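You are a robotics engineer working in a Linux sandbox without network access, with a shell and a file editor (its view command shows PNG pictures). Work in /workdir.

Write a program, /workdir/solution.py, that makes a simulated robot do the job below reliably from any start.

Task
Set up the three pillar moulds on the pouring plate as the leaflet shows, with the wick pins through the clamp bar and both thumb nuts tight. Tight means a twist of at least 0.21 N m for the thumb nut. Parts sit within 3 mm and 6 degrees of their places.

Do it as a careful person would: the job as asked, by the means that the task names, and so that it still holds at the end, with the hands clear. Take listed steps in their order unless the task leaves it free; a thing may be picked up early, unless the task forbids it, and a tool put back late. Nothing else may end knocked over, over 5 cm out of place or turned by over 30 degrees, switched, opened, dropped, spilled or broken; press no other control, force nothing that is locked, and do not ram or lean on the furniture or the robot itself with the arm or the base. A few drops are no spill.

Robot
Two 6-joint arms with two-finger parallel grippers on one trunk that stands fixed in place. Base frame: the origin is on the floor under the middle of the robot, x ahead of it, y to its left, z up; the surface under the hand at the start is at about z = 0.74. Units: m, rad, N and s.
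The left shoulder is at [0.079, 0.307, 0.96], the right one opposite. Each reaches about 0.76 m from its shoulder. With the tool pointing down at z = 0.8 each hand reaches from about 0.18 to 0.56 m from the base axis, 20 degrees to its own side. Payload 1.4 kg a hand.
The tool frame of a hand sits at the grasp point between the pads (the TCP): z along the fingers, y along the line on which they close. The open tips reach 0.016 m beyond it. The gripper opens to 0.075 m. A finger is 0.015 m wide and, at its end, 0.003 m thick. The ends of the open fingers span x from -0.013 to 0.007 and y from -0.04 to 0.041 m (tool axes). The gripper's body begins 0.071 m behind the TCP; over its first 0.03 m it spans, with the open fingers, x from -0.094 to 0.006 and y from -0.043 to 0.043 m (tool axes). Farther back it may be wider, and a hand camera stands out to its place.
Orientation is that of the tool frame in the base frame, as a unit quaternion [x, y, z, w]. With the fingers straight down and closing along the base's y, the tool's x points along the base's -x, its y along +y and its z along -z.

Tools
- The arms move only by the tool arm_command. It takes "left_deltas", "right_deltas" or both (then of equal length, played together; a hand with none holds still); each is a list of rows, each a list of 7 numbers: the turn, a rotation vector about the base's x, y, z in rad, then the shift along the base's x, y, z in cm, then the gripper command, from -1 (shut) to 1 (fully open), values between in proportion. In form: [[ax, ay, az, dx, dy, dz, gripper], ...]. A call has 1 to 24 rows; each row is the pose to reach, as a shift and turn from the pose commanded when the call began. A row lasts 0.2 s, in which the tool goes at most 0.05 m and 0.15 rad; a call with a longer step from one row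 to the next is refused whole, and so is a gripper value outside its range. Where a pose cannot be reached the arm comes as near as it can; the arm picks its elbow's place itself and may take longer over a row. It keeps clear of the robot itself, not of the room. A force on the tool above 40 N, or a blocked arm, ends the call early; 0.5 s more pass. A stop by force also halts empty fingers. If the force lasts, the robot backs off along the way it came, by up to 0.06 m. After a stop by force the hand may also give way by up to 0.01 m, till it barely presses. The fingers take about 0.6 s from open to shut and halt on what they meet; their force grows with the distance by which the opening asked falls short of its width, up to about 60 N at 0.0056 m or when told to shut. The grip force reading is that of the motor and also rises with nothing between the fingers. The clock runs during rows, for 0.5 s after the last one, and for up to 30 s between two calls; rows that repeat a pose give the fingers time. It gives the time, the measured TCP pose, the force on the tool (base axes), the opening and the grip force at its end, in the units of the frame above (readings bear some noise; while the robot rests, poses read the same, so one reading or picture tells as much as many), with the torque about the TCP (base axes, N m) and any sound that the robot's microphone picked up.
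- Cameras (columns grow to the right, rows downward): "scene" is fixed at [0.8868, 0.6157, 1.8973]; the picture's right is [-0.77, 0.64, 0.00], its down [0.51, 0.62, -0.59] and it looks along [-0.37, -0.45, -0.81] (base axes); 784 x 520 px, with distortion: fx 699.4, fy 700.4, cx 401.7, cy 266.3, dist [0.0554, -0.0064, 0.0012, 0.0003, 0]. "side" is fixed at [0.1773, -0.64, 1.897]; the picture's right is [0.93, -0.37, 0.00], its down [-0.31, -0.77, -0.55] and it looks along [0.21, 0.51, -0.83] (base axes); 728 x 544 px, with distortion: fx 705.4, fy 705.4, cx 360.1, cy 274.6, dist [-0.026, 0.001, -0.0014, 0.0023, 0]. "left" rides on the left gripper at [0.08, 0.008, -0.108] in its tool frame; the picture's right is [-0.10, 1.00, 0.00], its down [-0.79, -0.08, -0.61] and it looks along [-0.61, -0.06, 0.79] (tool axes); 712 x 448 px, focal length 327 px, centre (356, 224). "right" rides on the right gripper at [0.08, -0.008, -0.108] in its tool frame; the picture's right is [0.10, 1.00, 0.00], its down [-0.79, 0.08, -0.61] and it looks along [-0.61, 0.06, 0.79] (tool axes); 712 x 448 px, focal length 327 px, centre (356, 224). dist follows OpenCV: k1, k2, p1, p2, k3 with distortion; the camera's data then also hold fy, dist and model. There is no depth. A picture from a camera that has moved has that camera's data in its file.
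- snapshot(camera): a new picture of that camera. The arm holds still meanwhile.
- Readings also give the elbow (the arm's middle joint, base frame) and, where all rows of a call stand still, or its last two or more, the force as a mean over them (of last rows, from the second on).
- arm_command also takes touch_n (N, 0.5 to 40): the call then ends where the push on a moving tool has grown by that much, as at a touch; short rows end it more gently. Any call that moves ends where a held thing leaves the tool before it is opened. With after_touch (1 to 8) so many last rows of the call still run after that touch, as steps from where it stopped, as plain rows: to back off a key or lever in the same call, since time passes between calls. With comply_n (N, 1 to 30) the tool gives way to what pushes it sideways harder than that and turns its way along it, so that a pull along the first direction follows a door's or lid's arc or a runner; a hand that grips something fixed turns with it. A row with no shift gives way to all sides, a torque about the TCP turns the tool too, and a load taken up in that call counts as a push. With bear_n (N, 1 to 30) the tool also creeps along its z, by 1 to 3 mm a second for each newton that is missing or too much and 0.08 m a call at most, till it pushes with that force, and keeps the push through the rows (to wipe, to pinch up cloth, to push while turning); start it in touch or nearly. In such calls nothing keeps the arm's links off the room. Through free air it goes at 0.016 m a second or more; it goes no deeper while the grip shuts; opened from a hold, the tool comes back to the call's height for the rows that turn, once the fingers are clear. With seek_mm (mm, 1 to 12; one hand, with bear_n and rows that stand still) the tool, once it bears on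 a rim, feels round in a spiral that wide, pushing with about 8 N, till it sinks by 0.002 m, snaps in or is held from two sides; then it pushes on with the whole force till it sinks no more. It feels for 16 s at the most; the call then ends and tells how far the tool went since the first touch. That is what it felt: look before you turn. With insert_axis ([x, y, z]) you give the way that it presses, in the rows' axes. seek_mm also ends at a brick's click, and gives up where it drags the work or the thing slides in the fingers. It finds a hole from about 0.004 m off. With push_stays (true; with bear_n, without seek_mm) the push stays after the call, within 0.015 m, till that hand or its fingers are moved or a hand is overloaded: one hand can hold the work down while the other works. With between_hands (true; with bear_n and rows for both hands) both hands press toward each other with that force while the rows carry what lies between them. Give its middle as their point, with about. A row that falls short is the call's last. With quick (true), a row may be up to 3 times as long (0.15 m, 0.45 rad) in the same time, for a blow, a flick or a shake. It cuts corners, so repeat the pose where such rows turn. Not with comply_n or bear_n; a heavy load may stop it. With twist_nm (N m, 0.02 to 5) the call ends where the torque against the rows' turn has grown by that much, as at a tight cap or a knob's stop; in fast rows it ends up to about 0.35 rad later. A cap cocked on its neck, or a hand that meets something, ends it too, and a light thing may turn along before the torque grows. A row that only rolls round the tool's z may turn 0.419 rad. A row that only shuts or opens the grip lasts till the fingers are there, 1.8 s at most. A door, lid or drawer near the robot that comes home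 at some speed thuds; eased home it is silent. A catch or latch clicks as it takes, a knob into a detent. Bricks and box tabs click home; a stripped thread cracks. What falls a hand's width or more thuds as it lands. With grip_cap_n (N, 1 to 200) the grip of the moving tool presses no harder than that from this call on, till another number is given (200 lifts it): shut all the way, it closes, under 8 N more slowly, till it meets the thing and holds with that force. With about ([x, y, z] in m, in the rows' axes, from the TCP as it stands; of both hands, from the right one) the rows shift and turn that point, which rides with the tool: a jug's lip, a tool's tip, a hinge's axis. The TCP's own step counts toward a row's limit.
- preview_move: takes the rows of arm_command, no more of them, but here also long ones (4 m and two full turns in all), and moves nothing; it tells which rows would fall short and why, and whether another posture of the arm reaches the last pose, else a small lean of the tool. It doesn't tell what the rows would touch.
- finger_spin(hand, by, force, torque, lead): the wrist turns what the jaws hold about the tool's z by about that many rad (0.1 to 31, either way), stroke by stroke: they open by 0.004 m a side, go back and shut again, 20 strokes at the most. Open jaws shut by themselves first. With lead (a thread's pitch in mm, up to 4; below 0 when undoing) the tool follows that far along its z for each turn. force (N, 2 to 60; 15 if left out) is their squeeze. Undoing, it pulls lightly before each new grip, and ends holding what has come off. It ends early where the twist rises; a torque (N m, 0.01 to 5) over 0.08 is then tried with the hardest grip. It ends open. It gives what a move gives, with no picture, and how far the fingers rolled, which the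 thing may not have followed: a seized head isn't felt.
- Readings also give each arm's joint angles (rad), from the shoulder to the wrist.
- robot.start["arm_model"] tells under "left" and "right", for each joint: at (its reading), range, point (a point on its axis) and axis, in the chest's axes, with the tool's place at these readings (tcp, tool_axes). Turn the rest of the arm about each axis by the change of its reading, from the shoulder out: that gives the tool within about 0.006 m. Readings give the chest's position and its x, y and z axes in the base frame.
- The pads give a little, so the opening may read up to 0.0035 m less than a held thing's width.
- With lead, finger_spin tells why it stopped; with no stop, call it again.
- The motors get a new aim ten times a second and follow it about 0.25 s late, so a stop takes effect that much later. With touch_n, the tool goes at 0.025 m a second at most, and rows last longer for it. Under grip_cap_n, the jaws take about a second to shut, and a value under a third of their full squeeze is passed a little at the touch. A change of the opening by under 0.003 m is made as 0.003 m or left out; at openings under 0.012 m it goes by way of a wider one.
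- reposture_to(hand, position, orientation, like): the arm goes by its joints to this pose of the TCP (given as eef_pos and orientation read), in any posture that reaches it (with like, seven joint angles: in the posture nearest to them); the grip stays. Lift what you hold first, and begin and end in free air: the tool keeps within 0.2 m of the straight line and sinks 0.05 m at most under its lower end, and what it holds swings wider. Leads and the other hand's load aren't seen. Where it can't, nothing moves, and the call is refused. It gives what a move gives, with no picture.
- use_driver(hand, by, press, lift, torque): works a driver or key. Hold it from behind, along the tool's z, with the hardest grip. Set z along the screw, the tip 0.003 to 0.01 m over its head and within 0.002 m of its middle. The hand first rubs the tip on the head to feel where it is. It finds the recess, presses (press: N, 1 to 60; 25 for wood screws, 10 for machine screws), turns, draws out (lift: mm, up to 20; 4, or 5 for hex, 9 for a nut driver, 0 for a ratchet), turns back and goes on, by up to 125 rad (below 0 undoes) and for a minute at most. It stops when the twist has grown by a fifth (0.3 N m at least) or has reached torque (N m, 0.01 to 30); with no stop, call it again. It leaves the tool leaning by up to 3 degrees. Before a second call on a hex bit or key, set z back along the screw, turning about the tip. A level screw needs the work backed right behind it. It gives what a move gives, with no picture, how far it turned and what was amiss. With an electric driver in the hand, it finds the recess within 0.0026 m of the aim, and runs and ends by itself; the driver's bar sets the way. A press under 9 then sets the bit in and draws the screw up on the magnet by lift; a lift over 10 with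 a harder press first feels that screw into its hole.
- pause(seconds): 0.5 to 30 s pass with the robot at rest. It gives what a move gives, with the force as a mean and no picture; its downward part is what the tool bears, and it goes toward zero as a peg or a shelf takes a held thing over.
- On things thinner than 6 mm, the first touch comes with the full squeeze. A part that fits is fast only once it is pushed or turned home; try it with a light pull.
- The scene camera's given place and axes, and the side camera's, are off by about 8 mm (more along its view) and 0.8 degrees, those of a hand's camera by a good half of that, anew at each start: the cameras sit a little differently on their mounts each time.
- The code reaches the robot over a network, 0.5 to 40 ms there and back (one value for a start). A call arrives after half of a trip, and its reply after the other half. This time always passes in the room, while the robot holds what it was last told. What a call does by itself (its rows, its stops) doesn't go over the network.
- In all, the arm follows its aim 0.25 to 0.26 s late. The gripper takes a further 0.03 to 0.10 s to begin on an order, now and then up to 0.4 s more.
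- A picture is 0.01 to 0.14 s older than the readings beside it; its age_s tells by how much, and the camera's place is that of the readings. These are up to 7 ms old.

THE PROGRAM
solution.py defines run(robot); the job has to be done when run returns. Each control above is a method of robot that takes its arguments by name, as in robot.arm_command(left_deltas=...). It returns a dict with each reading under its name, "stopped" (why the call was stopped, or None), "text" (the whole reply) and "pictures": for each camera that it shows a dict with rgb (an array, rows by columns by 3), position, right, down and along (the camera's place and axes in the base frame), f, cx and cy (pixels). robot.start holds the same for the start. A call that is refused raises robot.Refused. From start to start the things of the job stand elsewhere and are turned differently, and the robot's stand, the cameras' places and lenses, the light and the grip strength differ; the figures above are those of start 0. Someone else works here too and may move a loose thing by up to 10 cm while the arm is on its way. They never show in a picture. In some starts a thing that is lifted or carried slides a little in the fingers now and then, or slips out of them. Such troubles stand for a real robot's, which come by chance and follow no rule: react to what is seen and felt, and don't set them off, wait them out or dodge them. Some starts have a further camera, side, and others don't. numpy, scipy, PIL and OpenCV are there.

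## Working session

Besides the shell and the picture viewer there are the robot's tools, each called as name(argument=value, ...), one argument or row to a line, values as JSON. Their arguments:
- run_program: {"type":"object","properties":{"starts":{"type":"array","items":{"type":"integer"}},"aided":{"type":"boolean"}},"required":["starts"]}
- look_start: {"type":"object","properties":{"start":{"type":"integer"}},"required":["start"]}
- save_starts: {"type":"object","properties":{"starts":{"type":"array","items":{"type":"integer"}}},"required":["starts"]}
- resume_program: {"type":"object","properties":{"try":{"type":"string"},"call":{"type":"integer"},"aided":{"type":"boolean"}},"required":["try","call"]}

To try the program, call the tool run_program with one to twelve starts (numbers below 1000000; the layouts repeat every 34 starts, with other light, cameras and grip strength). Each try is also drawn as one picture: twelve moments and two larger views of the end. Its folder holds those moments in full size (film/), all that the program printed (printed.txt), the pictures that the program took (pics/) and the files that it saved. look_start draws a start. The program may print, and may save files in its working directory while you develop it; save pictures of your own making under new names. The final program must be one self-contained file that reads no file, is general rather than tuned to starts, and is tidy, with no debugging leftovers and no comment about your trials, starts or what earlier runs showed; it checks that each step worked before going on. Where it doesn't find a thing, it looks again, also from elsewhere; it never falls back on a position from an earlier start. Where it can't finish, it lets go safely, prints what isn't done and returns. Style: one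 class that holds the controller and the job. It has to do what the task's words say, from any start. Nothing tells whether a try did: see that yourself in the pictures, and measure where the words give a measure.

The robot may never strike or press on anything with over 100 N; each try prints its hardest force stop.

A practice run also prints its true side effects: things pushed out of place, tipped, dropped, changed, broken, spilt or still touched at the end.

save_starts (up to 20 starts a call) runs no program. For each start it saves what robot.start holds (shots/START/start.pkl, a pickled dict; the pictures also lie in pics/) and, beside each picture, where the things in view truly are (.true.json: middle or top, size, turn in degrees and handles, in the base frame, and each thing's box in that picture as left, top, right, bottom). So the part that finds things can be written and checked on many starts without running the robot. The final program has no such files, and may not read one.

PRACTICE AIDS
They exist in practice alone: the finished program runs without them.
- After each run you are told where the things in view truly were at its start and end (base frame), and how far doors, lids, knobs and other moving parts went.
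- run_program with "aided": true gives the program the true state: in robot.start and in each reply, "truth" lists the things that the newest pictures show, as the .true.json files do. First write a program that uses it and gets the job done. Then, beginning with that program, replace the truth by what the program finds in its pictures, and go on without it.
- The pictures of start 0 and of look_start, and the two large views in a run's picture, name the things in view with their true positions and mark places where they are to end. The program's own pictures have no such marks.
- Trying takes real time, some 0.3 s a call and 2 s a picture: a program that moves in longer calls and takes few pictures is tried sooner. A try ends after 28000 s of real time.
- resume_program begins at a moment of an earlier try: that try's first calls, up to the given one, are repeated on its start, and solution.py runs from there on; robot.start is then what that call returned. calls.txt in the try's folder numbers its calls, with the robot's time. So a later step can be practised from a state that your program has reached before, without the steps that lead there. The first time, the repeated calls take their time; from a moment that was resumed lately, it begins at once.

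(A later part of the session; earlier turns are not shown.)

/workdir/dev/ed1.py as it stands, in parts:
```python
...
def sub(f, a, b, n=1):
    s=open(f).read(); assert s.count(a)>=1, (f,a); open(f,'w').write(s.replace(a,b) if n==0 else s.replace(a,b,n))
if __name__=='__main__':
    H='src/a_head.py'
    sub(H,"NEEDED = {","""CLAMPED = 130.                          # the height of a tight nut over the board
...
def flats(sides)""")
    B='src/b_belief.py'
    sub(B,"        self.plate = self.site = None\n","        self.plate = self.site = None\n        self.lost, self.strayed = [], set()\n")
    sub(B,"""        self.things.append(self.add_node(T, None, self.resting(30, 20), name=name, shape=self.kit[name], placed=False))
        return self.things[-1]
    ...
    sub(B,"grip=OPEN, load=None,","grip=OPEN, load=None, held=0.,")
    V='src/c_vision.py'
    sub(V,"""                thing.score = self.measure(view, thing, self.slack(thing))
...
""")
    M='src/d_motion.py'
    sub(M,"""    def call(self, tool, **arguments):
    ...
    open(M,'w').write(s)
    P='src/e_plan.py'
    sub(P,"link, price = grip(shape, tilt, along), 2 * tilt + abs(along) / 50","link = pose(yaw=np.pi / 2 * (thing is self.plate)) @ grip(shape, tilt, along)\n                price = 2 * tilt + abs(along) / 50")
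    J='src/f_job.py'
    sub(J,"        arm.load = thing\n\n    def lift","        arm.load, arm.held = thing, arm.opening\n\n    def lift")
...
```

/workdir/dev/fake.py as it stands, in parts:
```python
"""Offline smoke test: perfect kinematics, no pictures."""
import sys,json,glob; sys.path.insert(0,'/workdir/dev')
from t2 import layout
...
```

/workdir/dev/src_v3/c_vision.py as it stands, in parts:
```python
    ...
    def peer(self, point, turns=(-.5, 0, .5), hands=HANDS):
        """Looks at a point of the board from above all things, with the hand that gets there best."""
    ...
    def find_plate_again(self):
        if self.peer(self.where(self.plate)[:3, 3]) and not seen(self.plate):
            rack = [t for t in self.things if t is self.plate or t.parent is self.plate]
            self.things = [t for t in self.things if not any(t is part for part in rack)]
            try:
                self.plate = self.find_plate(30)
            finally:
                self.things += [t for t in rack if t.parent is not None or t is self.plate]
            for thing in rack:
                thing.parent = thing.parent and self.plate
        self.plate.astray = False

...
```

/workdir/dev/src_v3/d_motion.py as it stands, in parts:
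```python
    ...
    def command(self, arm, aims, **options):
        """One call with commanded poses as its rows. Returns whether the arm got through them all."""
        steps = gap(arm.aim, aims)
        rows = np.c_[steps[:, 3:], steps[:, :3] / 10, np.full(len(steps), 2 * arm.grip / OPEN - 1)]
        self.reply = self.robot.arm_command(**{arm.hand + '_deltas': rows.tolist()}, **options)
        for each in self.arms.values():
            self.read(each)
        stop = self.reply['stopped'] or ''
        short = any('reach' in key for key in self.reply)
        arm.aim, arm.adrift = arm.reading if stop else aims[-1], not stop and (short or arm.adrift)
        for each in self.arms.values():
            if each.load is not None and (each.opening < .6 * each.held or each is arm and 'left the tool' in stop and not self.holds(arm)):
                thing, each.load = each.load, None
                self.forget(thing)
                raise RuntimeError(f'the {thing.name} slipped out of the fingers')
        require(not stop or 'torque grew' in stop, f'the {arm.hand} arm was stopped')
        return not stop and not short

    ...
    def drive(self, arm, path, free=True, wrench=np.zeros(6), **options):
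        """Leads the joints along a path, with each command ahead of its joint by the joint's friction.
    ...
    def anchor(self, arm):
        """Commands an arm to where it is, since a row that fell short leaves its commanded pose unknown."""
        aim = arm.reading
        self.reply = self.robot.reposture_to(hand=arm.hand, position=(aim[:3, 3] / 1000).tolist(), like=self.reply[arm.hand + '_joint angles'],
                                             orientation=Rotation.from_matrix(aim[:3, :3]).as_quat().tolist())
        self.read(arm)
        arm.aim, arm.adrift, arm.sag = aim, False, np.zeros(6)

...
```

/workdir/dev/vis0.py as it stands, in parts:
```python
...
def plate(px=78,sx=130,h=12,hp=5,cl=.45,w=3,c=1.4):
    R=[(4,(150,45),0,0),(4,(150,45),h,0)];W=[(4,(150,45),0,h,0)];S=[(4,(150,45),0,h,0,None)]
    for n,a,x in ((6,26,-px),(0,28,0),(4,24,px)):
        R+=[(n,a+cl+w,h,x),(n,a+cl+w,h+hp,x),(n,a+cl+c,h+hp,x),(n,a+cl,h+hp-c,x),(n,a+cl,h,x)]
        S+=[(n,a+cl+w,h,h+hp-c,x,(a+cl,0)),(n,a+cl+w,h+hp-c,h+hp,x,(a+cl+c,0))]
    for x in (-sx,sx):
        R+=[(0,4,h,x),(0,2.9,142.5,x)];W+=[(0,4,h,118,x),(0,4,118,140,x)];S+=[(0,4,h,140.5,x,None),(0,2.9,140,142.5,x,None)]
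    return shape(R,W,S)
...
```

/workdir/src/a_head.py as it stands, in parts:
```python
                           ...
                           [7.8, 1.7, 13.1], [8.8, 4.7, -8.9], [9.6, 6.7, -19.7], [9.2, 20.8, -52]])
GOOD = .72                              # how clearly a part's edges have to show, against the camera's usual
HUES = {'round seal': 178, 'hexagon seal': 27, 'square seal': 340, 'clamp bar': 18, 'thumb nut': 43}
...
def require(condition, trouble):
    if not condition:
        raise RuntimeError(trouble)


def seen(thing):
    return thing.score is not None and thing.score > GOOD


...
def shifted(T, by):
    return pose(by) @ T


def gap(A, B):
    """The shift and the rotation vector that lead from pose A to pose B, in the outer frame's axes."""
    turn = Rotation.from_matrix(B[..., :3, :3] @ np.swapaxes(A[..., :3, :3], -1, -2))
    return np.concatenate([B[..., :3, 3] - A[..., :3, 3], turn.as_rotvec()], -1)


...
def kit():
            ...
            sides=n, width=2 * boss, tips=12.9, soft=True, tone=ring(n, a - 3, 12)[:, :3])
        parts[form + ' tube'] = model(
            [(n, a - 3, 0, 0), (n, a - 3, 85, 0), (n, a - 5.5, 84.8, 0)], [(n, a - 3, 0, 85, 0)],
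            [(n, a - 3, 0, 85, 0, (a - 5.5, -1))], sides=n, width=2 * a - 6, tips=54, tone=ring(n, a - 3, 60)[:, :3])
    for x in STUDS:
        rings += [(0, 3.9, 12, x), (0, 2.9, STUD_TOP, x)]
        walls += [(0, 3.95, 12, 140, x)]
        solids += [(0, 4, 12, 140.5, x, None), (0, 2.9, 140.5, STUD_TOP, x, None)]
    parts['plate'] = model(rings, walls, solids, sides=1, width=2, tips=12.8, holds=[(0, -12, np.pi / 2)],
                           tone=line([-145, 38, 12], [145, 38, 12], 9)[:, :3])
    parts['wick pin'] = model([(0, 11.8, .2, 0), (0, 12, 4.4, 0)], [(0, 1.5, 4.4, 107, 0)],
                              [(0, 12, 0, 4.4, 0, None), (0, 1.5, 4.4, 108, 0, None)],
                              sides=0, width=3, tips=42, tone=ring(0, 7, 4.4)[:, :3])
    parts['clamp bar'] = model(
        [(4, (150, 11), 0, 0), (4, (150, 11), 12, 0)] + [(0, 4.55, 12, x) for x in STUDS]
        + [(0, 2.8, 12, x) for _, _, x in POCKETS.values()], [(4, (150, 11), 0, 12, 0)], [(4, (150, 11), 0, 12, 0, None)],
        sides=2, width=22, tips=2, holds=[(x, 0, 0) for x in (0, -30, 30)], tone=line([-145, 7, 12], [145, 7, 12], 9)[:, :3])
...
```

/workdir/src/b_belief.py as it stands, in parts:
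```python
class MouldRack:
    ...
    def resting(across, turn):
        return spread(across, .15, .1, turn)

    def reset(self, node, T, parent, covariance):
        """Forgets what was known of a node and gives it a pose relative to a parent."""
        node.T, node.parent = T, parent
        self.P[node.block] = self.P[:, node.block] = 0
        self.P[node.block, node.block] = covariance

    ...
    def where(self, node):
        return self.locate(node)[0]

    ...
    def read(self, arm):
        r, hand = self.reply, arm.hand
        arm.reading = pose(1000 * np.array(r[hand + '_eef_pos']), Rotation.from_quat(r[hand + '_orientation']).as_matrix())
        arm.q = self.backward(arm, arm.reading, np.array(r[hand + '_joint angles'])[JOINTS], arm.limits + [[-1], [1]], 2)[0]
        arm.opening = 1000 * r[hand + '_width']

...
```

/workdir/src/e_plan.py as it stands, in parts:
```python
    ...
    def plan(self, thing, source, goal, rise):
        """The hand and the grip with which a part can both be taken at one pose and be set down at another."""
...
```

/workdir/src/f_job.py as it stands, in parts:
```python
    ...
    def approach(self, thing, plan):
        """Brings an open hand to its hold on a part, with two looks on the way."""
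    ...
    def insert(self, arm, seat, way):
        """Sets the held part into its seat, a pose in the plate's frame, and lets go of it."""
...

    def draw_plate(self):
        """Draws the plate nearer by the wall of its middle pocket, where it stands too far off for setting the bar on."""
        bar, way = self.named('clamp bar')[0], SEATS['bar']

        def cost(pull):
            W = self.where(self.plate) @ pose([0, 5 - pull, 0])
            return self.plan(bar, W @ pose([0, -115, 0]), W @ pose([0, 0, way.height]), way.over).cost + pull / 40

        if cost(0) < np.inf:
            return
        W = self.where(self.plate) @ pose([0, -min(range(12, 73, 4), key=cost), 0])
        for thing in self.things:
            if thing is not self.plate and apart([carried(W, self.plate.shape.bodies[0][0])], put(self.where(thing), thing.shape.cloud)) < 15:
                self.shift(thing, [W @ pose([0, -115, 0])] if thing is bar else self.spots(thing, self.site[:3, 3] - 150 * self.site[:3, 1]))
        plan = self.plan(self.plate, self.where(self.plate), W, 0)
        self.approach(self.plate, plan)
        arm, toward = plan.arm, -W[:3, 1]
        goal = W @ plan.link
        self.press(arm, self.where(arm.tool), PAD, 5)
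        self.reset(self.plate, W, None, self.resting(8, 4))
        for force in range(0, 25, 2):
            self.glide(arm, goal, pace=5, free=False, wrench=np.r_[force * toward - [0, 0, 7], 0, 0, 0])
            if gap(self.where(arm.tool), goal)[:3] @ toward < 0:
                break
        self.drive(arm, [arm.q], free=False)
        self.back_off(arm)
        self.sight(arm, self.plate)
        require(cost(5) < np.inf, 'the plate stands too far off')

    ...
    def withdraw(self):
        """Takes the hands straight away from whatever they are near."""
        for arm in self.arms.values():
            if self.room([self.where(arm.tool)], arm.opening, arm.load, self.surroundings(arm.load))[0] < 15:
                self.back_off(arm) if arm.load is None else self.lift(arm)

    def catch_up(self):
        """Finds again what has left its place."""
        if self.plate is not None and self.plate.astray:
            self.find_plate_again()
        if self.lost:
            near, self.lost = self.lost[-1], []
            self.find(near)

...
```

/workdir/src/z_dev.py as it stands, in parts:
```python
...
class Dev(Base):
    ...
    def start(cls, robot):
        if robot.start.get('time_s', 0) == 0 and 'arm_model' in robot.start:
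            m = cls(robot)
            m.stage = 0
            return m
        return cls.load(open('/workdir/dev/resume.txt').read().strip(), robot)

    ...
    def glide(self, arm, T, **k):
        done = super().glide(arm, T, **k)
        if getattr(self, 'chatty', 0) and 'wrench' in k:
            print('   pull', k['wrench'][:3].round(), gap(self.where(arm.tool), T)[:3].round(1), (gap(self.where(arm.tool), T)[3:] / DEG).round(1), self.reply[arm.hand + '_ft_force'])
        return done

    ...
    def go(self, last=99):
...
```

```bash
cd /workdir; cat > dev/e4.py <<'E'
import sys; sys.path.insert(0,'/workdir/dev')
from ed1 import sub
H='src/a_head.py'; P='src/e_plan.py'; J='src/f_job.py'; B='src/b_belief.py'; V='src/c_vision.py'
sub(H,"width=2, tips=12.8, holds=[(0, -12, np.pi / 2)]","width=60, tips=3, holds=[(0, 59, np.pi / 2)]")
sub(J,"by the wall of its middle pocket, where","by its rear edge, where")
s=open(J).read(); i=s.index("        plan = self.plan(self.plate, self.where(self.plate), W, 0)"); j=s.index("        require(cost(5) < np.inf")
s=s[:i]+'''        plan = self.plan(self.plate, self.where(self.plate), W, 0)
        self.approach(self.plate, plan)
        self.pull(plan.arm, plan.link, W)
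        self.withdraw()
        self.catch_up()
'''+s[j:]
s=s.replace('''    def draw_plate(self):''','''    def pull(self, arm, link, W):
        """Pulls the hooked plate toward the pose W, with as much force as keeps it sliding."""
        toward, force, left = -W[:3, 1], 0, np.inf
        while force < 30:
            left, before = gap(self.where(arm.tool), W @ link)[:3] @ toward + 8, left
            self.reset(self.plate, shifted(W, -left * toward), None, self.resting(10, 5))
            self.plate.astray = True
            if left < 3:
                break
            force += 1.5 * (before - left < 3)
            self.glide(arm, shifted(W @ link, (14 - left) * toward), free=False, wrench=np.r_[force * (toward - [0, 0, .4]), 0, 0, 0])
        self.drive(arm, [arm.q], free=False)

    def draw_plate(self):''')
open(J,'w').write(s)
sub(V,"        if self.peer(self.where(self.plate)[:3, 3]) and not seen(self.plate):","        if self.peer(self.where(self.plate)[:3, 3]) and (self.plate.score or 0) < SURE:")
sub(H,"GOOD = .72                              # how clearly a part's edges have to show, against the camera's usual","GOOD, SURE = .72, .88                   # how clearly a part's edges show, against the camera's usual")
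E
python3 dev/e4.py; (python3 dev/fake.py 14 & python3 dev/fake.py 23; wait); cat > dev/x5.py <<'E'


def run(robot):
    Dev.start(robot).go(1)
E
dev/mk.sh dev/x5.py
```

```text
14 [563.  41.] pull 40 calls 346 t 654.6 cpu 42 ppL40 hsL50 rsL20 ssL30 wpL10 wpL20 wpL30 htL40 rtR40 stR30 cbR40 ccR50 ccR20 tnR50 tnR20 ~L20/120 ~R30/120 ~L20/120 ~R30/120 ~L20/120
23 [565. 294.] pull 58 calls 336 t 644.0 cpu 46 cbL0 ppL20 hsL50 rsL0 ssL30 wpL20 wpL40 wpL10 htL40 rtL30 stL20 cbL0 ccL20 ccL20 tnL30 tnL40 ~L10/150 ~L10/150 ~L10/150 ~L10/150 ~L10/150
```

run_program(
  starts=[14,10,15],
  aided=true,
)

```text
start 14: the program ran to its end; ended at 116 s after 51 calls; force stops 0; side effects: none; picture: runs/042_start14/film.png
truly, at the start (base frame, m): pouring plate middle [0.563, 0.041, 0.822], turned -91.0 degrees; hexagon seal middle [0.507, 0.272, 0.761], turned -91.0 degrees; wick pin middle [0.608, 0.361, 0.805], turned -91.0 degrees; hexagon mould tube middle [0.398, -0.186, 0.793], turned -91.0 degrees; round seal middle [0.407, 0.274, 0.761], turned -91.0 degrees; wick pin middle [0.508, 0.362, 0.805], turned -91.0 degrees; round mould tube middle [0.598, -0.189, 0.793], turned -91.0 degrees; square seal middle [0.607, 0.271, 0.761], turned -91.0 degrees; wick pin middle [0.408, 0.364, 0.805], turned -91.0 degrees; square mould tube middle [0.498, -0.187, 0.793], turned -91.0 degrees; clamp bar middle [0.413, 0.044, 0.757], turned -91.0 degrees; nylon collar middle [0.397, -0.276, 0.755], turned -91.0 degrees; nylon collar middle [0.462, -0.277, 0.755], turned -91.0 degrees; thumb nut middle [0.532, -0.278, 0.758], turned -91.0 degrees; thumb nut middle [0.602, -0.279, 0.758], turned -91.0 degrees; pillar mould work board middle [0.503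, 0.042, 0.745], turned -91.0 degrees
truly, at the end (base frame, m): pouring plate middle [0.532, 0.041, 0.822], turned -91.0 degrees; hexagon seal middle [0.507, 0.272, 0.761], turned -91.0 degrees; wick pin middle [0.608, 0.361, 0.805], turned -91.0 degrees; hexagon mould tube middle [0.398, -0.186, 0.793], turned -91.0 degrees; round seal middle [0.407, 0.274, 0.761], turned -91.0 degrees; wick pin middle [0.508, 0.362, 0.805], turned -91.0 degrees; round mould tube middle [0.598, -0.189, 0.793], turned -91.0 degrees; square seal middle [0.607, 0.271, 0.761], turned -91.0 degrees; wick pin middle [0.408, 0.364, 0.805], turned -91.0 degrees; square mould tube middle [0.498, -0.187, 0.793], turned -91.0 degrees; clamp bar middle [0.413, 0.044, 0.757], turned -91.0 degrees; nylon collar middle [0.397, -0.276, 0.755], turned -91.0 degrees; nylon collar middle [0.462, -0.277, 0.755], turned -91.0 degrees; thumb nut middle [0.532, -0.278, 0.758], turned -91.0 degrees; thumb nut middle [0.602, -0.279, 0.758], turned -91.0 degrees
TROUBLE 46 the left arm was stopped

start 10: the program ran to its end; ended at 113 s after 56 calls; force stops 0; side effects: none; picture: runs/042_start10/film.png
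truly, at the start (base frame, m): pouring plate middle [0.557, 0.148, 0.822], turned -93.0 degrees; hexagon seal middle [0.508, 0.38, 0.761], turned -93.0 degrees; wick pin middle [0.612, 0.466, 0.805], turned -93.0 degrees; hexagon mould tube middle [0.386, -0.074, 0.793], turned -93.0 degrees; round seal middle [0.408, 0.385, 0.761], turned -93.0 degrees; wick pin middle [0.512, 0.47, 0.805], turned -93.0 degrees; round mould tube middle [0.586, -0.084, 0.793], turned -93.0 degrees; square seal middle [0.608, 0.376, 0.761], turned -93.0 degrees; wick pin middle [0.412, 0.475, 0.805], turned -93.0 degrees; square mould tube middle [0.486, -0.079, 0.793], turned -93.0 degrees; clamp bar middle [0.407, 0.155, 0.757], turned -93.0 degrees; nylon collar middle [0.382, -0.164, 0.755], turned -93.0 degrees; nylon collar middle [0.446, -0.167, 0.755], turned -93.0 degrees; thumb nut middle [0.516, -0.171, 0.758], turned -93.0 degrees; thumb nut middle [0.586, -0.174, 0.758], turned -93.0 degrees; pillar mould work board middle [0.497, 0.151, 0.745], turned -93.0 degrees
truly, at the end (base frame, m): pouring plate middle [0.502, 0.15, 0.822], turned -92.0 degrees; hexagon seal middle [0.508, 0.38, 0.761], turned -93.0 degrees; wick pin middle [0.612, 0.466, 0.805], turned -93.0 degrees; hexagon mould tube middle [0.386, -0.074, 0.793], turned -93.0 degrees; round seal middle [0.408, 0.385, 0.761], turned -93.0 degrees; wick pin middle [0.512, 0.47, 0.805], turned -93.0 degrees; round mould tube middle [0.586, -0.084, 0.793], turned -93.0 degrees; square seal middle [0.608, 0.376, 0.761], turned -93.0 degrees; wick pin middle [0.412, 0.475, 0.805], turned -93.0 degrees; square mould tube middle [0.486, -0.079, 0.793], turned -93.0 degrees; clamp bar middle [0.407, 0.155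, 0.757], turned -93.0 degrees; nylon collar middle [0.381, -0.164, 0.755], turned -93.0 degrees; nylon collar middle [0.446, -0.167, 0.755], turned -93.0 degrees; thumb nut middle [0.516, -0.171, 0.758], turned -93.0 degrees; thumb nut middle [0.586, -0.174, 0.758], turned -93.0 degrees

start 15: the program ran to its end; ended at 166 s after 97 calls; force stops 0; side effects: none; picture: runs/042_start15/film.png
truly, at the start (base frame, m): pouring plate middle [0.565, 0.198, 0.822], turned -93.0 degrees; hexagon seal middle [0.515, 0.431, 0.761], turned -93.0 degrees; wick pin middle [0.619, 0.516, 0.805], turned -93.0 degrees; hexagon mould tube middle [0.395, -0.024, 0.793], turned -93.0 degrees; round seal middle [0.415, 0.435, 0.761], turned -93.0 degrees; wick pin middle [0.519, 0.521, 0.805], turned -93.0 degrees; round mould tube middle [0.594, -0.033, 0.793], turned -93.0 degrees; square seal middle [0.615, 0.426, 0.761], turned -93.0 degrees; wick pin middle [0.419, 0.525, 0.805], turned -93.0 degrees; square mould tube middle [0.494, -0.029, 0.793], turned -93.0 degrees; clamp bar middle [0.415, 0.205, 0.757], turned -93.0 degrees; nylon collar middle [0.39, -0.114, 0.755], turned -93.0 degrees; nylon collar middle [0.455, -0.117, 0.755], turned -93.0 degrees; thumb nut middle [0.525, -0.12, 0.758], turned -93.0 degrees; thumb nut middle [0.595, -0.124, 0.758], turned -93.0 degrees; pillar mould work board middle [0.505, 0.201, 0.745], turned -93.0 degrees
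truly, at the end (base frame, m): pouring plate middle [0.503, 0.202, 0.822], turned -92.0 degrees; hexagon seal middle [0.515, 0.431, 0.761], turned -93.0 degrees; wick pin middle [0.619, 0.516, 0.805], turned -93.0 degrees; hexagon mould tube middle [0.394, -0.024, 0.793], turned -93.0 degrees; round seal middle [0.415, 0.435, 0.761], turned -93.0 degrees; wick pin middle [0.519, 0.521, 0.805], turned -93.0 degrees; round mould tube middle [0.594, -0.033, 0.793], turned -93.0 degrees; square seal middle [0.615, 0.426, 0.761], turned -93.0 degrees; wick pin middle [0.419, 0.525, 0.805], turned -93.0 degrees; square mould tube middle [0.494, -0.029, 0.793], turned -93.0 degrees; clamp bar middle [0.415, 0.205, 0.757], turned -93.0 degrees; nylon collar middle [0.39, -0.114, 0.755], turned -93.0 degrees; nylon collar middle [0.455, -0.117, 0.755], turned -93.0 degrees; thumb nut middle [0.525, -0.12, 0.758], turned -93.0 degrees; thumb nut middle [0.595, -0.124, 0.758], turned -93.0 degrees
TROUBLE 44 the left arm was stopped
TROUBLE 71 the left arm was stopped
```

```bash
cd /workdir; for s in 14 10 15; do echo == $s; awk '/STEP 1 /,/STEP 2 /' runs/042_start$s/log.txt | grep -v -E "cmp (wick|[a-z]* seal|[a-z]* tube|collar|thumb)" | cut -c1-150 | head -50; done
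```

```text
== 14
STEP 1 plate within reach
 grasp plate 2.6 left 40
  look 30 left t=89.9 [-0.8  1.5  0.4] [-0.1  0.3 -0.2] ppl0.89 0.4 
  look 32 left t=91.8 [-0.2 -0.2 -0.1] [-0.  0.  0.] ppl0.81 0.2 
   pull [-0.  0. -0.] [-3.5  0.4  0.1] [0.2 0.5 0.1] [3.0, -0.8, -0.6]
   pull [-1.  0. -1.] [-4.   0.7 -1.7] [0.4 0.7 0.1] [6.3, -2.4, -0.2]
   pull [-3.  0. -1.] [-2.9  0.4 -0.4] [0.1 0.6 0.2] [2.2, 0.8, 1.4]
   pull [-3.  0. -1.] [-6.   0.6 -0.8] [0.1 1.2 0.2] [3.6, 0.0, 1.4]
   pull [-4.  0. -2.] [-2.6  0.8 -0.5] [0.1 0.6 0.3] [5.0, 1.3, 2.1]
   pull [-4.  0. -2.] [-5.4  0.6 -1.5] [0.1 1.2 0.2] [6.3, -0.5, 1.4]
   pull [-6.  0. -2.] [ 0.5  0.1 -0.9] [-0.1 -0.4  0.5] [3.0, 0.9, 3.3]
   pull [-6.  0. -2.] [-1.7 -0.  -1.4] [-0.   0.2 -0.2] [5.2, 0.6, 3.9]
   pull [-6.  0. -2.] [-0.5  1.7 -2.1] [0.1 0.6 0.2] [8.3, -0.5, 2.4]
   pull [-6.  0. -2.] [-2.1  0.7 -1.9] [ 0.3  0.6 -0.1] [7.6, -1.1, 3.0]
   pull [-6.  0. -2.] [-3.2  0.4 -1.9] [ 0.3  0.7 -0.5] [6.6, 0.6, 3.5]
   ! 46 103.6 stopped in row 1 (left hand): the arm was blocked (hand on something outside); the commanded pose is now the measured one {} [596.  36. 
   cmp plate [546.1  39.5 822.3] [-16.9  -1.5   0.3] -91.4 -91.0 tilt 0 rel [ 0. -0. 71.]
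   cmp clamp bar [422.1  43.1 757. ] [ 9.1 -0.9  0. ] 88.6 -91.0 tilt 0 rel [   0.8 -150.     6. ]
 TROUBLE 46 103.6 RuntimeError('the left arm was stopped')
  look 49 left t=108.6 [ 0.1 -0.2  0.2] [ 0.1  0.1 -0.1] ppl1.01 cba1.11 sse1.08 htu1.06 0.2 
   cmp plate [541.6  39.5 822.4] [ 9.6 -1.5  0.4] -90.9 -91.0 tilt 0 rel [ 0. -0. 71.]
   cmp clamp bar [422.5  43.3 757. ] [ 9.5 -0.7  0. ] 88.6 -91.0 tilt 0 rel [  -1.1 -119.     6. ]
CHECKPOINT stage 2 call 49 t=108.6 cpu=38 clock=01:54:45
let go None 115.8
== 10
STEP 1 plate within reach
 grasp plate 2.0 left 30
  look 31 left t=85.9 [-0.8  0.1  0.4] [0.  0.1 0.2] ppl0.92 0.2 
  look 33 left t=87.7 [-1.  -1.5  0.3] [-0.   0.   0.2] ppl0.79 0.2 
  settle True 4 [[-0.2, -0.9, -0.5]] sag [-0.  0. -1. -1. -0. -2.] fr [3. 7. 4. 3. 3. 3.]
   pull [-0.  0. -0.] [-1.5  1.1  1.1] [ 0.2  0.7 -0.1] [3.8, -1.6, -0.9]
   pull [-0.  0. -0.] [-4.3  0.6 -1.1] [ 0.3  1.  -0.1] [5.7, -2.3, -0.4]
   pull [-1.  0. -1.] [-5.2  1.  -0.9] [0.4 1.1 0.2] [7.1, -1.1, -0.8]
   pull [-3.  0. -1.] [-3.4  0.3 -0.3] [0.1 0.9 0.1] [0.9, 0.2, 0.2]
   pull [-4.  0. -2.] [ 0.2  0.9 -0. ] [0.  0.1 0.4] [2.1, 0.2, 4.0]
   pull [-4.  0. -2.] [-5.2  1.  -0.9] [-0.   1.   0.3] [6.9, -0.4, 1.5]
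   pull [-6.  0. -2.] [ 0.3 -0.5  0.2] [ 0.1 -0.2  0.4] [5.1, 0.4, 3.3]
   pull [-6.  0. -2.] [ 1.2 -0.5 -0.5] [-0.1 -0.2 -0. ] [2.6, 0.7, 4.1]
   pull [-6.  0. -2.] [-1.4 -0.1 -1. ] [0.1 0.1 0.1] [7.7, -1.4, 2.5]
   pull [-6.  0. -2.] [-3.7 -0.1 -1.2] [0.1 0.6 0.1] [6.4, -0.3, 3.2]
   pull [-7.  0. -3.] [ 0.6 -0.7 -1.5] [ 0.1  0.1 -0.3] [7.5, -1.0, 6.1]
   pull [-7.  0. -3.] [ 1.7 -0.2 -1.2] [ 0.1 -0.4  0.1] [7.9, -0.3, 3.5]
   pull [-7.  0. -3.] [ 1.  -0.1 -1.8] [-0.1 -0.2 -0. ] [8.0, 0.6, 3.9]
   pull [-7.  0. -3.] [ 3.3  0.  -1.2] [-0.1 -0.5 -0.1] [6.7, -0.2, 5.9]
  look 55 left t=107.4 [-0.8  0.2 -0.1] [-0.1 -0.  -0. ] ppl1.02 cba1.17 stu1.11 htu1.09 0.4 
   cmp plate [503.9 150.2 822.8] [1.9 0.2 0.8] -92.4 -92.0 tilt 0 rel [ 0.  0. 71.]
   cmp clamp bar [409.4 154.8 757.1] [ 2.4 -0.2  0.1] -92.9 -93.0 tilt 0 rel [ -0.9 -95.1   6. ]
CHECKPOINT stage 2 call 55 t=107.4 cpu=35 clock=01:54:45
let go None 113.4
== 15
STEP 1 plate within reach
 grasp plate 2.1 left 30
  look 32 left t=81.3 [-1.1  1.2 -0.6] [-0.   0.   0.1] ppl0.95 0.2 
  look 34 left t=83.0 [ 0.5 -2.3  0. ] [-0.1  0.1  0.5] ppl0.86 0.2 
   pull [-0.  0. -0.] [-1.5  1.3 -0.3] [0.1 0.2 0.3] [4.1, -1.1, 0.3]
   pull [-0.  0. -0.] [-4.2  1.2 -1.2] [-0.  1. -0.] [-1.4, 0.3, 0.7]
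   pull [-1.  0. -1.] [-3.8  1.2 -1.6] [ 0.3  1.1 -0.2] [-0.1, 0.9, 0.4]
   pull [-3.  0. -1.] [-4.3  1.5 -1.1] [0.6 1.  0. ] [1.0, 0.2, 0.9]
   pull [-4.  0. -2.] [-4.8  1.3 -1.6] [ 0.3  1.  -0. ] [7.3, 0.9, 3.1]
   pull [-6.  0. -2.] [-2.6  1.  -2.1] [ 0.4  0.9 -0. ] [9.8, -1.4, 2.2]
   pull [-6.  0. -2.] [-1.9  1.2 -2.2] [ 0.3  0.6 -0. ] [9.0, -0.1, 1.8]
   pull [-6.  0. -2.] [-4.5  1.  -2.4] [ 0.5  1.1 -0. ] [7.3, -0.8, 2.6]
   ! 44 91.7 stopped in row 1 (left hand): the arm was blocked (hand on something outside); the commanded pose is now the measured one {} [601. 192. 7
   cmp plate [551.3 195.5 822.4] [-13.7  -2.5   0.4] -92.8 -93.0 tilt 0 rel [ 0.  0. 71.]
   cmp clamp bar [413.2 202.  757.1] [-1.8 -3.   0.1] -92.7 -93.0 tilt 0 rel [   0.3 -150.2    6. ]
 TROUBLE 44 91.7 RuntimeError('the left arm was stopped')
  look 47 left t=96.3 [ 0.4 -0.1  0.2] [ 0.  -0.  -0.1] ppl1.02 stu1.09 0.2 
 grasp plate 1.9 left 20
  look 49 left t=104.3 [-0.8 -0.4 -0.6] [-0. -0.  0.] ppl0.95 0.2 
  look 51 left t=106.0 [-0.3 -0.5 -0.3] [-0.  -0.   0.1] ppl0.88 0.2 
  settle True 6 [[-1.0, 0.6, -1.4]] sag [ -2. -14.  10. -43.   2.   2.] fr [2. 6. 2. 5. 5. 4.]
   pull [-0.  0. -0.] [-0.5  1.4 -0.6] [ 0.3 -0.2  0.2] [5.4, -2.3, -1.3]
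   pull [-0.  0. -0.] [-5.2  1.3 -1.6] [0.2 1.2 0.1] [4.1, -0.6, -0.9]
   pull [-1.  0. -1.] [-4.7 -0.6 -2.1] [ 0.5  1.1 -0.1] [7.3, -2.1, -0.3]
   pull [-3.  0. -1.] [-3.7  1.3 -1. ] [0.3 0.9 0.2] [4.8, -1.0, 1.8]
   pull [-4.  0. -2.] [-3.1  0.9 -2. ] [0.5 1.  0.2] [8.5, -2.7, 1.1]
   pull [-6.  0. -2.] [-1.7  0.9 -2.2] [0.3 0.5 0. ] [8.7, -0.8, 3.9]
   pull [-6.  0. -2.] [-3.5  0.8 -1.9] [ 0.4  1.1 -0.1] [2.7, 0.2, 2.7]
   pull [-7.  0. -3.] [-4.9  1.  -1.8] [ 0.4  0.9 -0.1] [7.4, -1.0, 3.0]
   pull [-9.  0. -4.] [-1.4  1.1 -2.9] [0.2 0.7 0.1] [11.2, -1.3, 4.5]
   pull [-9.  0. -4.] [-2.5  0.7 -2.8] [ 0.4  0.7 -0.1] [10.4, -1.7, 7.2]
   pull [-9.  0. -4.] [-2.   0.3 -2.9] [ 0.3  0.5 -0.2] [8.8, -0.5, 6.6]
   pull [-9.  0. -4.] [-4.3  0.3 -3.4] [ 0.3  0.8 -0.1] [8.8, -0.5, 7.1]
   pull [-10.   1.  -4.] [-2.4  0.2 -3.2] [ 0.2  0.7 -0.1] [9.3, -0.1, 8.3]
   ! 71 121.8 stopped in row 1 (left hand): the arm was blocked (hand on something outside); the commanded pose is now the measured one {} [574. 196. 
   cmp plate [516.6 197.8 822.4] [-31.4  -1.2   0.4] -92.8 -93.0 tilt 0 rel [ 0.  0. 71.]
   cmp clamp bar [413.7 201.9 757.1] [-1.3 -3.1  0.1] -92.7 -93.0 tilt 0 rel [   0.4 -133.1    6. ]
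 TROUBLE 71 121.8 RuntimeError('the left arm was stopped')
  look 74 left t=126.2 [-0.5  0.8 -0.4] [0.1 0.  0.1] ppl1.02 cba1.14 htu1.07 hse1.08 stu1.08 0.5 
 grasp plate 1.7 left 20
  look 76 left t=133.4 [-0.4 -0.4 -0.1] [-0.1 -0.  -0.1] ppl0.96 rtu1.04 0.2 
  look 78 left t=135.2 [-0.2 -0.6 -0.1] [-0.  -0.   0.1] ppl0.87 0.2 
   pull [-0.  0. -0.] [-1.3 -0.2  1.5] [-0. -0. -0.] [1.4, 0.2, -1.4]
   pull [-0.  0. -0.] [-4.8  0.7  1.3] [ 0.1  0.6 -0. ] [1.6, -1.0, -0.5]
   pull [-1.  0. -1.] [-4.   1.2  2. ] [0.5 0.9 0.3] [-1.0, 0.0, -0.9]
   pull [-3.  0. -1.] [-5.6  0.7  1.2] [0.4 1.  0.1] [7.7, -0.4, 0.0]
   pull [-4.  0. -2.] [-3.6  0.5  1.5] [0.3 0.7 0. ] [7.5, -0.2, 1.7]
   pull [-6.  0. -2.] [-2.7  0.6  1.3] [ 0.3  0.2 -0.1] [8.8, -0.7, 2.1]
   pull [-6.  0. -2.] [-5.8  0.6  1.6] [ 0.2  0.8 -0.1] [7.6, -1.6, 3.0]
   pull [-7.  0. -3.] [-1.3  0.6  0.5] [0.4 0.5 0. ] [9.7, -1.9, 3.5]
```

```bash
cd /workdir; cat > dev/e5.py <<'E'
import sys; sys.path.insert(0,'/workdir/dev')
from ed1 import sub
H='src/a_head.py'; P='src/e_plan.py'; J='src/f_job.py'; B='src/b_belief.py'; V='src/c_vision.py'; M='src/d_motion.py'
sub(J,"""            force += 1.5 * (before - left < 3)
            self.glide(arm, shifted(W @ link, (14 - left) * toward), free=False, wrench=np.r_[force * (toward - [0, 0, .4]), 0, 0, 0])
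""","""            force += 1.5 * (before - left < 5)
            self.glide(arm, shifted(W @ link, (8 - left + min(left, 10)) * toward), pace=3, free=False,
                       wrench=np.r_[force * (toward - [0, 0, .3]), 0, 0, 0])
""")
sub(J,"toward, force, left = -W[:3, 1], 0, np.inf","toward, force, left = -W[:3, 1], 3, np.inf")
sub(M,"""        arm.aim, arm.adrift = arm.reading if stop else aims[-1], not stop and (short or arm.adrift)
""","""        arm.aim = arm.reading if stop else aims[-1]
        arm.adrift |= short or bool(stop)
""")
sub(M,"since a row that fell short leaves","since a stop or a row that fell short leaves")
E
python3 dev/e5.py; dev/mk.sh dev/x5.py
```

```text
(no output)
```

run_program(
  starts=[14,15],
  aided=true,
)

```text
start 14: the program ran to its end; ended at 153 s after 74 calls; force stops 0; side effects: none; picture: runs/043_start14/film.png
truly, at the start (base frame, m): pouring plate middle [0.563, 0.041, 0.822], turned -91.0 degrees; hexagon seal middle [0.507, 0.272, 0.761], turned -91.0 degrees; wick pin middle [0.608, 0.361, 0.805], turned -91.0 degrees; hexagon mould tube middle [0.398, -0.186, 0.793], turned -91.0 degrees; round seal middle [0.407, 0.274, 0.761], turned -91.0 degrees; wick pin middle [0.508, 0.362, 0.805], turned -91.0 degrees; round mould tube middle [0.598, -0.189, 0.793], turned -91.0 degrees; square seal middle [0.607, 0.271, 0.761], turned -91.0 degrees; wick pin middle [0.408, 0.364, 0.805], turned -91.0 degrees; square mould tube middle [0.498, -0.187, 0.793], turned -91.0 degrees; clamp bar middle [0.413, 0.044, 0.757], turned -91.0 degrees; nylon collar middle [0.397, -0.276, 0.755], turned -91.0 degrees; nylon collar middle [0.462, -0.277, 0.755], turned -91.0 degrees; thumb nut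 middle [0.532, -0.278, 0.758], turned -91.0 degrees; thumb nut middle [0.602, -0.279, 0.758], turned -91.0 degrees; pillar mould work board middle [0.503, 0.042, 0.745], turned -91.0 degrees
truly, at the end (base frame, m): pouring plate middle [0.525, 0.041, 0.822], turned -89.0 degrees; hexagon seal middle [0.507, 0.272, 0.761], turned -91.0 degrees; wick pin middle [0.608, 0.361, 0.805], turned -91.0 degrees; hexagon mould tube middle [0.398, -0.186, 0.793], turned -91.0 degrees; round seal middle [0.407, 0.274, 0.761], turned -91.0 degrees; wick pin middle [0.508, 0.362, 0.805], turned -91.0 degrees; round mould tube middle [0.598, -0.189, 0.793], turned -91.0 degrees; square seal middle [0.607, 0.271, 0.761], turned -91.0 degrees; wick pin middle [0.408, 0.364, 0.805], turned -91.0 degrees; square mould tube middle [0.498, -0.187, 0.793], turned -91.0 degrees; clamp bar middle [0.412, 0.044, 0.757], turned -91.0 degrees; nylon collar middle [0.397, -0.276, 0.755], turned -91.0 degrees; nylon collar middle [0.462, -0.277, 0.755], turned -91.0 degrees; thumb nut middle [0.531, -0.278, 0.758], turned -91.0 degrees; thumb nut middle [0.601, -0.279, 0.758], turned -91.0 degrees
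TROUBLE 51 the plate stands too far off

start 15: the program ran to its end; ended at 141 s after 68 calls; force stops 0; side effects: none; picture: runs/043_start15/film.png
truly, at the start (base frame, m): pouring plate middle [0.565, 0.198, 0.822], turned -93.0 degrees; hexagon seal middle [0.515, 0.431, 0.761], turned -93.0 degrees; wick pin middle [0.619, 0.516, 0.805], turned -93.0 degrees; hexagon mould tube middle [0.395, -0.024, 0.793], turned -93.0 degrees; round seal middle [0.415, 0.435, 0.761], turned -93.0 degrees; wick pin middle [0.519, 0.521, 0.805], turned -93.0 degrees; round mould tube middle [0.594, -0.033, 0.793], turned -93.0 degrees; square seal middle [0.615, 0.426, 0.761], turned -93.0 degrees; wick pin middle [0.419, 0.525, 0.805], turned -93.0 degrees; square mould tube middle [0.494, -0.029, 0.793], turned -93.0 degrees; clamp bar middle [0.415, 0.205, 0.757], turned -93.0 degrees; nylon collar middle [0.39, -0.114, 0.755], turned -93.0 degrees; nylon collar middle [0.455, -0.117, 0.755], turned -93.0 degrees; thumb nut middle [0.525, -0.12, 0.758], turned -93.0 degrees; thumb nut middle [0.595, -0.124, 0.758], turned -93.0 degrees; pillar mould work board middle [0.505, 0.201, 0.745], turned -93.0 degrees
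truly, at the end (base frame, m): pouring plate middle [0.502, 0.203, 0.822], turned -92.0 degrees; hexagon seal middle [0.515, 0.431, 0.761], turned -93.0 degrees; wick pin middle [0.619, 0.516, 0.805], turned -93.0 degrees; hexagon mould tube middle [0.394, -0.024, 0.793], turned -93.0 degrees; round seal middle [0.415, 0.435, 0.761], turned -93.0 degrees; wick pin middle [0.519, 0.521, 0.805], turned -93.0 degrees; round mould tube middle [0.594, -0.033, 0.793], turned -93.0 degrees; square seal middle [0.615, 0.426, 0.761], turned -93.0 degrees; wick pin middle [0.419, 0.525, 0.805], turned -93.0 degrees; square mould tube middle [0.494, -0.029, 0.793], turned -93.0 degrees; clamp bar middle [0.415, 0.205, 0.757], turned -93.0 degrees; nylon collar middle [0.39, -0.114, 0.755], turned -93.0 degrees; nylon collar middle [0.455, -0.117, 0.755], turned -93.0 degrees; thumb nut middle [0.525, -0.12, 0.758], turned -93.0 degrees; thumb nut middle [0.595, -0.124, 0.758], turned -93.0 degrees
TROUBLE 36 something has been moved
TROUBLE 63 the left arm was stopped
```

```bash
cd /workdir; for s in 14 15; do echo == $s; awk '/STEP 1 /,/STEP 2 /' runs/043_start$s/log.txt | grep -v -E "cmp (wick|[a-z]* seal|[a-z]* tube|collar|thumb)" | cut -c1-150 | head -40; done; awk '/STEP 2 /,/STEP 3 /' runs/041_start0/log.txt | cut -c1-170
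```

```text
== 14
STEP 1 plate within reach
 grasp plate 2.6 left 40
  look 30 left t=82.1 [-0.8  1.   0.2] [-0.2  0.1 -0.2] ppl0.86 0.3 
  look 32 left t=84.0 [-0.1 -0.2  0.3] [-0.  0.  0.] ppl0.82 0.2 
  settle True 7 [[0.1, 0.5, -0.4]] sag [ 0. -3. -1.  1.  1. -1.] fr [3. 7. 4. 4. 4. 3.]
   pull [-3.  0. -1.] [-1.4 -0.  -1.4] [0.1 0.4 0.2] [2.2, 1.3, -0.2]
   pull [-3.  0. -1.] [-4.7 -0.7 -4.9] [ 0.3  1.  -0. ] [5.5, 0.5, 0.3]
   pull [-3.  0. -1.] [-7.2 -0.2 -6.6] [0.5 1.7 0.1] [6.0, -0.9, 0.2]
   pull [-4.  0. -1.] [-6.4  0.  -7.7] [0.4 1.5 0.1] [6.9, -0.9, 2.7]
   pull [-6.  0. -2.] [-1.2  2.7 -8.3] [0.  0.8 0.6] [2.1, 0.4, 5.1]
   pull [-6.  0. -2.] [ 2.8  4.1 -8.8] [-0.1 -0.1  0.8] [2.6, 0.6, 5.6]
   pull [-6.  0. -2.] [ 2.7  4.6 -8.7] [-0.1 -0.2  0.9] [3.8, 0.4, 4.0]
   pull [-6.  0. -2.] [ 2.   4.2 -8.6] [-0.1 -0.4  0.9] [2.7, 0.4, 5.3]
  look 51 left t=108.9 [-2.9  0.1  0. ] [ 0.   0.1 -0.2] ppl1.05 cba1.15 htu1.10 0.4 
   cmp plate [561.9  39.5 822.3] [ 5.9 -2.5  0.3] -90.3 -90.0 tilt 0 rel [ 0.  0. 71.]
   cmp clamp bar [419.2  42.4 757.1] [ 6.2 -1.6  0.1] -91.3 -91.0 tilt 0 rel [  -1.2 -143.     6. ]
 TROUBLE 51 108.9 RuntimeError('the plate stands too far off')
 grasp plate 2.6 left 40
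  look 53 left t=119.3 [0.4 1.  0.2] [-0.2  0.2 -0.2] ppl0.89 0.2 
  look 55 left t=121.1 [-1.8 -1.5  0.3] [-0.   0.   0.1] ppl0.81 0.2 
  settle True 4 [[-0.8, -0.6, -1.0]] sag [-1.  1. -6.  2.  0. -3.] fr [3. 7. 4. 4. 5. 3.]
   pull [-3.  0. -1.] [-3.1  1.5 -0.2] [0.5 0.3 0.5] [1.2, 1.2, -0.2]
   pull [-3.  0. -1.] [-5.9  0.8 -3. ] [0.5 1.2 0.3] [5.3, 0.0, -0.5]
   pull [-4.  0. -1.] [-4.5  0.4 -3.9] [0.5 0.7 0.2] [3.7, 0.0, 2.8]
   pull [-4.  0. -1.] [-6.   0.2 -5. ] [ 0.5  1.1 -0.2] [5.5, 0.3, 2.4]
   pull [-6.  0. -2.] [-2.9  0.3 -4.7] [ 0.3  0.5 -0. ] [5.0, 1.0, 4.8]
   pull [-6.  0. -2.] [-5.3  0.3 -5.5] [0.4 0.6 0.2] [6.1, 0.6, 4.9]
   pull [-7.  0. -2.] [-6.1  0.4 -5. ] [ 0.1  0.9 -0.1] [7.7, 0.3, 5.0]
   pull [-9.  0. -3.] [-3.1  0.3 -5.8] [0.4 0.4 0.6] [7.6, 0.7, 5.4]
   pull [-9.  0. -3.] [-1.3  0.4 -5.9] [ 0.1 -0.   0.3] [7.0, 0.6, 6.4]
  look 72 left t=145.4 [-0.6  0.  -0.3] [ 0.   0.1 -0.2] ppl1.01 cba1.13 htu1.09 sse1.09 0.5 
   cmp plate [531.5  38.8 822.4] [ 6.5 -2.2  0.4] -89.4 -89.0 tilt 0 rel [ 0.  0. 71.]
   cmp clamp bar [419.   42.2 757.1] [ 7.  -1.8  0.1] -91.4 -91.0 tilt 0 rel [  -4.2 -113.     6. ]
CHECKPOINT stage 2 call 72 t=145.4 cpu=40 clock=01:59:35
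let go None 152.9
== 15
STEP 1 plate within reach
 grasp plate 2.1 left 30
  FORGET hexagon tube [599.   9. 751.] 0.13733430294759316
  look 36 left t=85.2 [-0.9  0.6 -0.3] [-0.   0.1  0. ] ppl0.92 htu0.14 0.2 
   cmp plate [564.3 195.2 822.3] [-0.7 -2.8  0.3] -92.9 -93.0 tilt 0 rel [ 0.  0. 71.]
   cmp clamp bar [414.6 202.7 757.1] [-0.4 -2.3  0.1] -92.9 -93.0 tilt 0 rel [   0.6 -150.2    6. ]
 TROUBLE 36 85.2 RuntimeError('something has been moved')
  look 38 left t=88.9 [-0.8 -0.2  0.4] [0.  0.1 0.1] ppl1.03 stu1.10 rtu1.09 0.1 
  finds [] 27
  look 40 left t=91.4 [-0.6  0.2  0.3] [-0.2 -0.  -0.2] ppl0.99 stu1.06 rtu1.09 0.1 
  finds [] 28
  look 42 left t=94.1 [-0.1 -0.4  0. ] [-0.   0.1 -0.1] ppl1.00 stu1.06 0.1 
  finds [] 29
  look 44 left t=97.0 [ 0.2  0.2 -0. ] [-0.  -0.1  0.1] ppl1.00 cba1.10 stu1.03 0.1 
  finds [('hexagon tube', 0.72, [393.0, -26.0]), ('hexagon tube', 0.72, [393.0, -26.0])] 30
 grasp plate 2.1 left 30
  look 46 left t=106.0 [-0.2 -1.2 -0.6] [-0.1  0.  -0.1] ppl0.90 0.2 
  look 48 left t=107.7 [ 0.7 -1.3  0.1] [-0.1  0.1  0.6] ppl0.84 0.2 
  settle True 4 [[0.4, -0.6, -0.4]] sag [-1. -0. -1.  0. -2. -1.] fr [2. 7. 4. 3. 3. 3.]
   pull [-3.  0. -1.] [-1.9  1.3  0.6] [ 0.4  0.6 -0.1] [3.8, 0.1, 0.6]
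   pull [-3.  0. -1.] [-6.7  1.1 -2. ] [ 0.5  1.5 -0. ] [7.0, -0.8, -0.4]
   pull [-4.  0. -1.] [-5.1  0.9 -0.9] [ 0.4  1.2 -0.2] [4.9, 0.0, 2.9]
   pull [-6.  0. -2.] [ 1.8 -0.6 -0.6] [ 0.4 -0.3  0.1] [4.1, -0.1, 1.7]
   pull [-6.  0. -2.] [-0.8 -0.7 -2. ] [ 0.2  0.  -0.1] [5.4, 0.0, 2.4]
   pull [-6.  0. -2.] [-1.  -0.7 -3. ] [ 0.1  0.5 -0. ] [5.3, -0.2, 3.8]
   pull [-6.  0. -2.] [-2.4 -0.2 -3.9] [0.2 0.7 0. ] [7.4, -0.1, 1.6]
   pull [-6.  0. -2.] [-4.3 -0.7 -4.2] [ 0.2  1.1 -0.1] [4.7, -0.3, 3.7]
   pull [-6.  0. -2.] [-5.9 -0.1 -4.9] [0.3 1.1 0. ] [8.7, 0.1, 1.1]
   pull [-7.  0. -2.] [-6.6  0.  -4.4] [ 0.3  1.2 -0.1] [6.8, -0.1, 4.7]
   ! 63 129.9 stopped in row 6 (left hand): the arm was blocked (hand on something outside); the commanded pose is now the measured one {} [555. 197. 
   cmp plate [505.5 198.4 822.5] [-59.5   0.4   0.5] -92.9 -93.0 tilt 0 rel [ 0.  0. 71.]
   cmp clamp bar [414.5 203.  757.1] [-0.5 -2.   0.1] -92.8 -93.0 tilt 0 rel [   0.5 -150.2    6. ]
 TROUBLE 63 129.9 RuntimeError('the left arm was stopped')
  ANCHOR 65
  look 67 left t=135.3 [ 0.5  0.3 -0.6] [-0.  -0.1 -0.1] ppl0.99 cba1.12 hse1.07 stu1.05 htu1.05 0.5 
   cmp plate [501.5 201.1 822.5] [-0.5 -1.9  0.5] -92.5 -92.0 tilt 0 rel [-0.  0. 71.]
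   cmp clamp bar [414.7 202.9 757.1] [-0.3 -2.1  0.1] -92.8 -93.0 tilt 0 rel [  1.8 -87.    6. ]
CHECKPOINT stage 2 call 67 t=135.3 cpu=36 clock=01:59:12
let go None 140.8
STEP 2 hexagon seal at the hexagon pocket
 grasp hexagon seal 2.4 left 50
  look 31 left t=79.9 [-1.7  1.2  2.6] [-0.5 -0.1 -0.2] ppl0.95 cba1.20 hse0.98 wpi1.01 wpi0.98 rse1.03 sse0.94 wpi1.09 0.2 
  look 33 left t=81.7 [ 1.9 -0.5  0.4] [ 0.  -0.1 -0.2] ppl0.88 cba1.21 hse0.87 wpi0.97 rse1.07 sse0.97 wpi1.02 0.2 
  settle True 6 [[0.2, -0.2, 1.2]] sag [-2.  3.  1.  4. -5. -0.] fr [3. 7. 5. 4. 4. 4.]
  jaws 33.8 13.8
  look 44 left t=100.0 [ 0.9 -1.4  0.3] [-0.   0.1  0.5] ppl0.75 hse0.95 sse1.00 wpi1.01 0.2  slid [ 0.8  0.  -0.9] [-0.1  0.5  0.2]
  look 46 left t=101.2 [-0.2 -0.7  0.2] [ 0.  0. -0.] ppl0.72 hse0.94 sse0.99 wpi1.03 0.2  slid [ 0.1  0.  -0.1] [-0.  0.  0.]
 TROUBLE 46 101.2 RuntimeError('the plate is not where it was')
  look 49 left t=106.6 [-0.5 -0.1 -0.6] [ 0.   0.2 -0.2] ppl0.93 cba1.13 hse0.87 0.2  slid [ 0.2 -0.  -0.3] [0.  0.2 0. ]
  look 51 left t=111.2 [ 1.  -0.7 -0.2] [ 0.1 -0.   0.5] ppl0.81 hse0.94 sse0.99 wpi1.06 0.2  slid [-0.   0.   0.2] [-0.1 -0.   0. ]
  look 53 left t=112.8 [-0.6 -0.7 -0.1] [ 0.1 -0.1 -0. ] ppl0.75 hse0.94 sse1.01 wpi1.06 0.2  slid [-0.  0.  0.] [-0. -0. -0.]
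  settle True 8 [[-0.4, -0.0, 0.4], [-0.4, -0.1, 0.5]] sag [-1. -2.  2. -4. -0.  1.] fr [2. 7. 6. 4. 4. 3.]
  look 64 left t=125.2 [ 0.1 -0.5  0.9] [-0.  -0.1 -0.1] ppl0.83 hse0.96 sse1.04 wpi1.07 0.3  slid [-0.   0.  -0.1] [-0.   0.1  0. ]
    off [-0.2 -1.2  0.4] [-0.1 -0.1 -1.1] [[-1.1, 0.4, 2.7]]
    off [-0.2 -1.2  0.4] [-0.1 -0.1 -1.1] [[-1.1, 0.4, 2.7]]
  look 68 left t=129.2 [ 0.4  3.5 -0.7] [0.1 0.1 0.1] ppl0.84 hse0.95 wpi1.10 sse0.95 wpi0.99 0.3 
   cmp hexagon seal [508.7 120.6 773.7] [-4.3 -2.4  0.7] 31.6 -89.0 tilt 0 rel [-77.    0.5  22. ]
    off [ 0.2 -0.3  0.6] [ 0.1 -0.5  0.4] []
CHECKPOINT stage 3 call 68 t=129.2 cpu=34 clock=01:43:00
STEP 3 round seal at the round pocket
```

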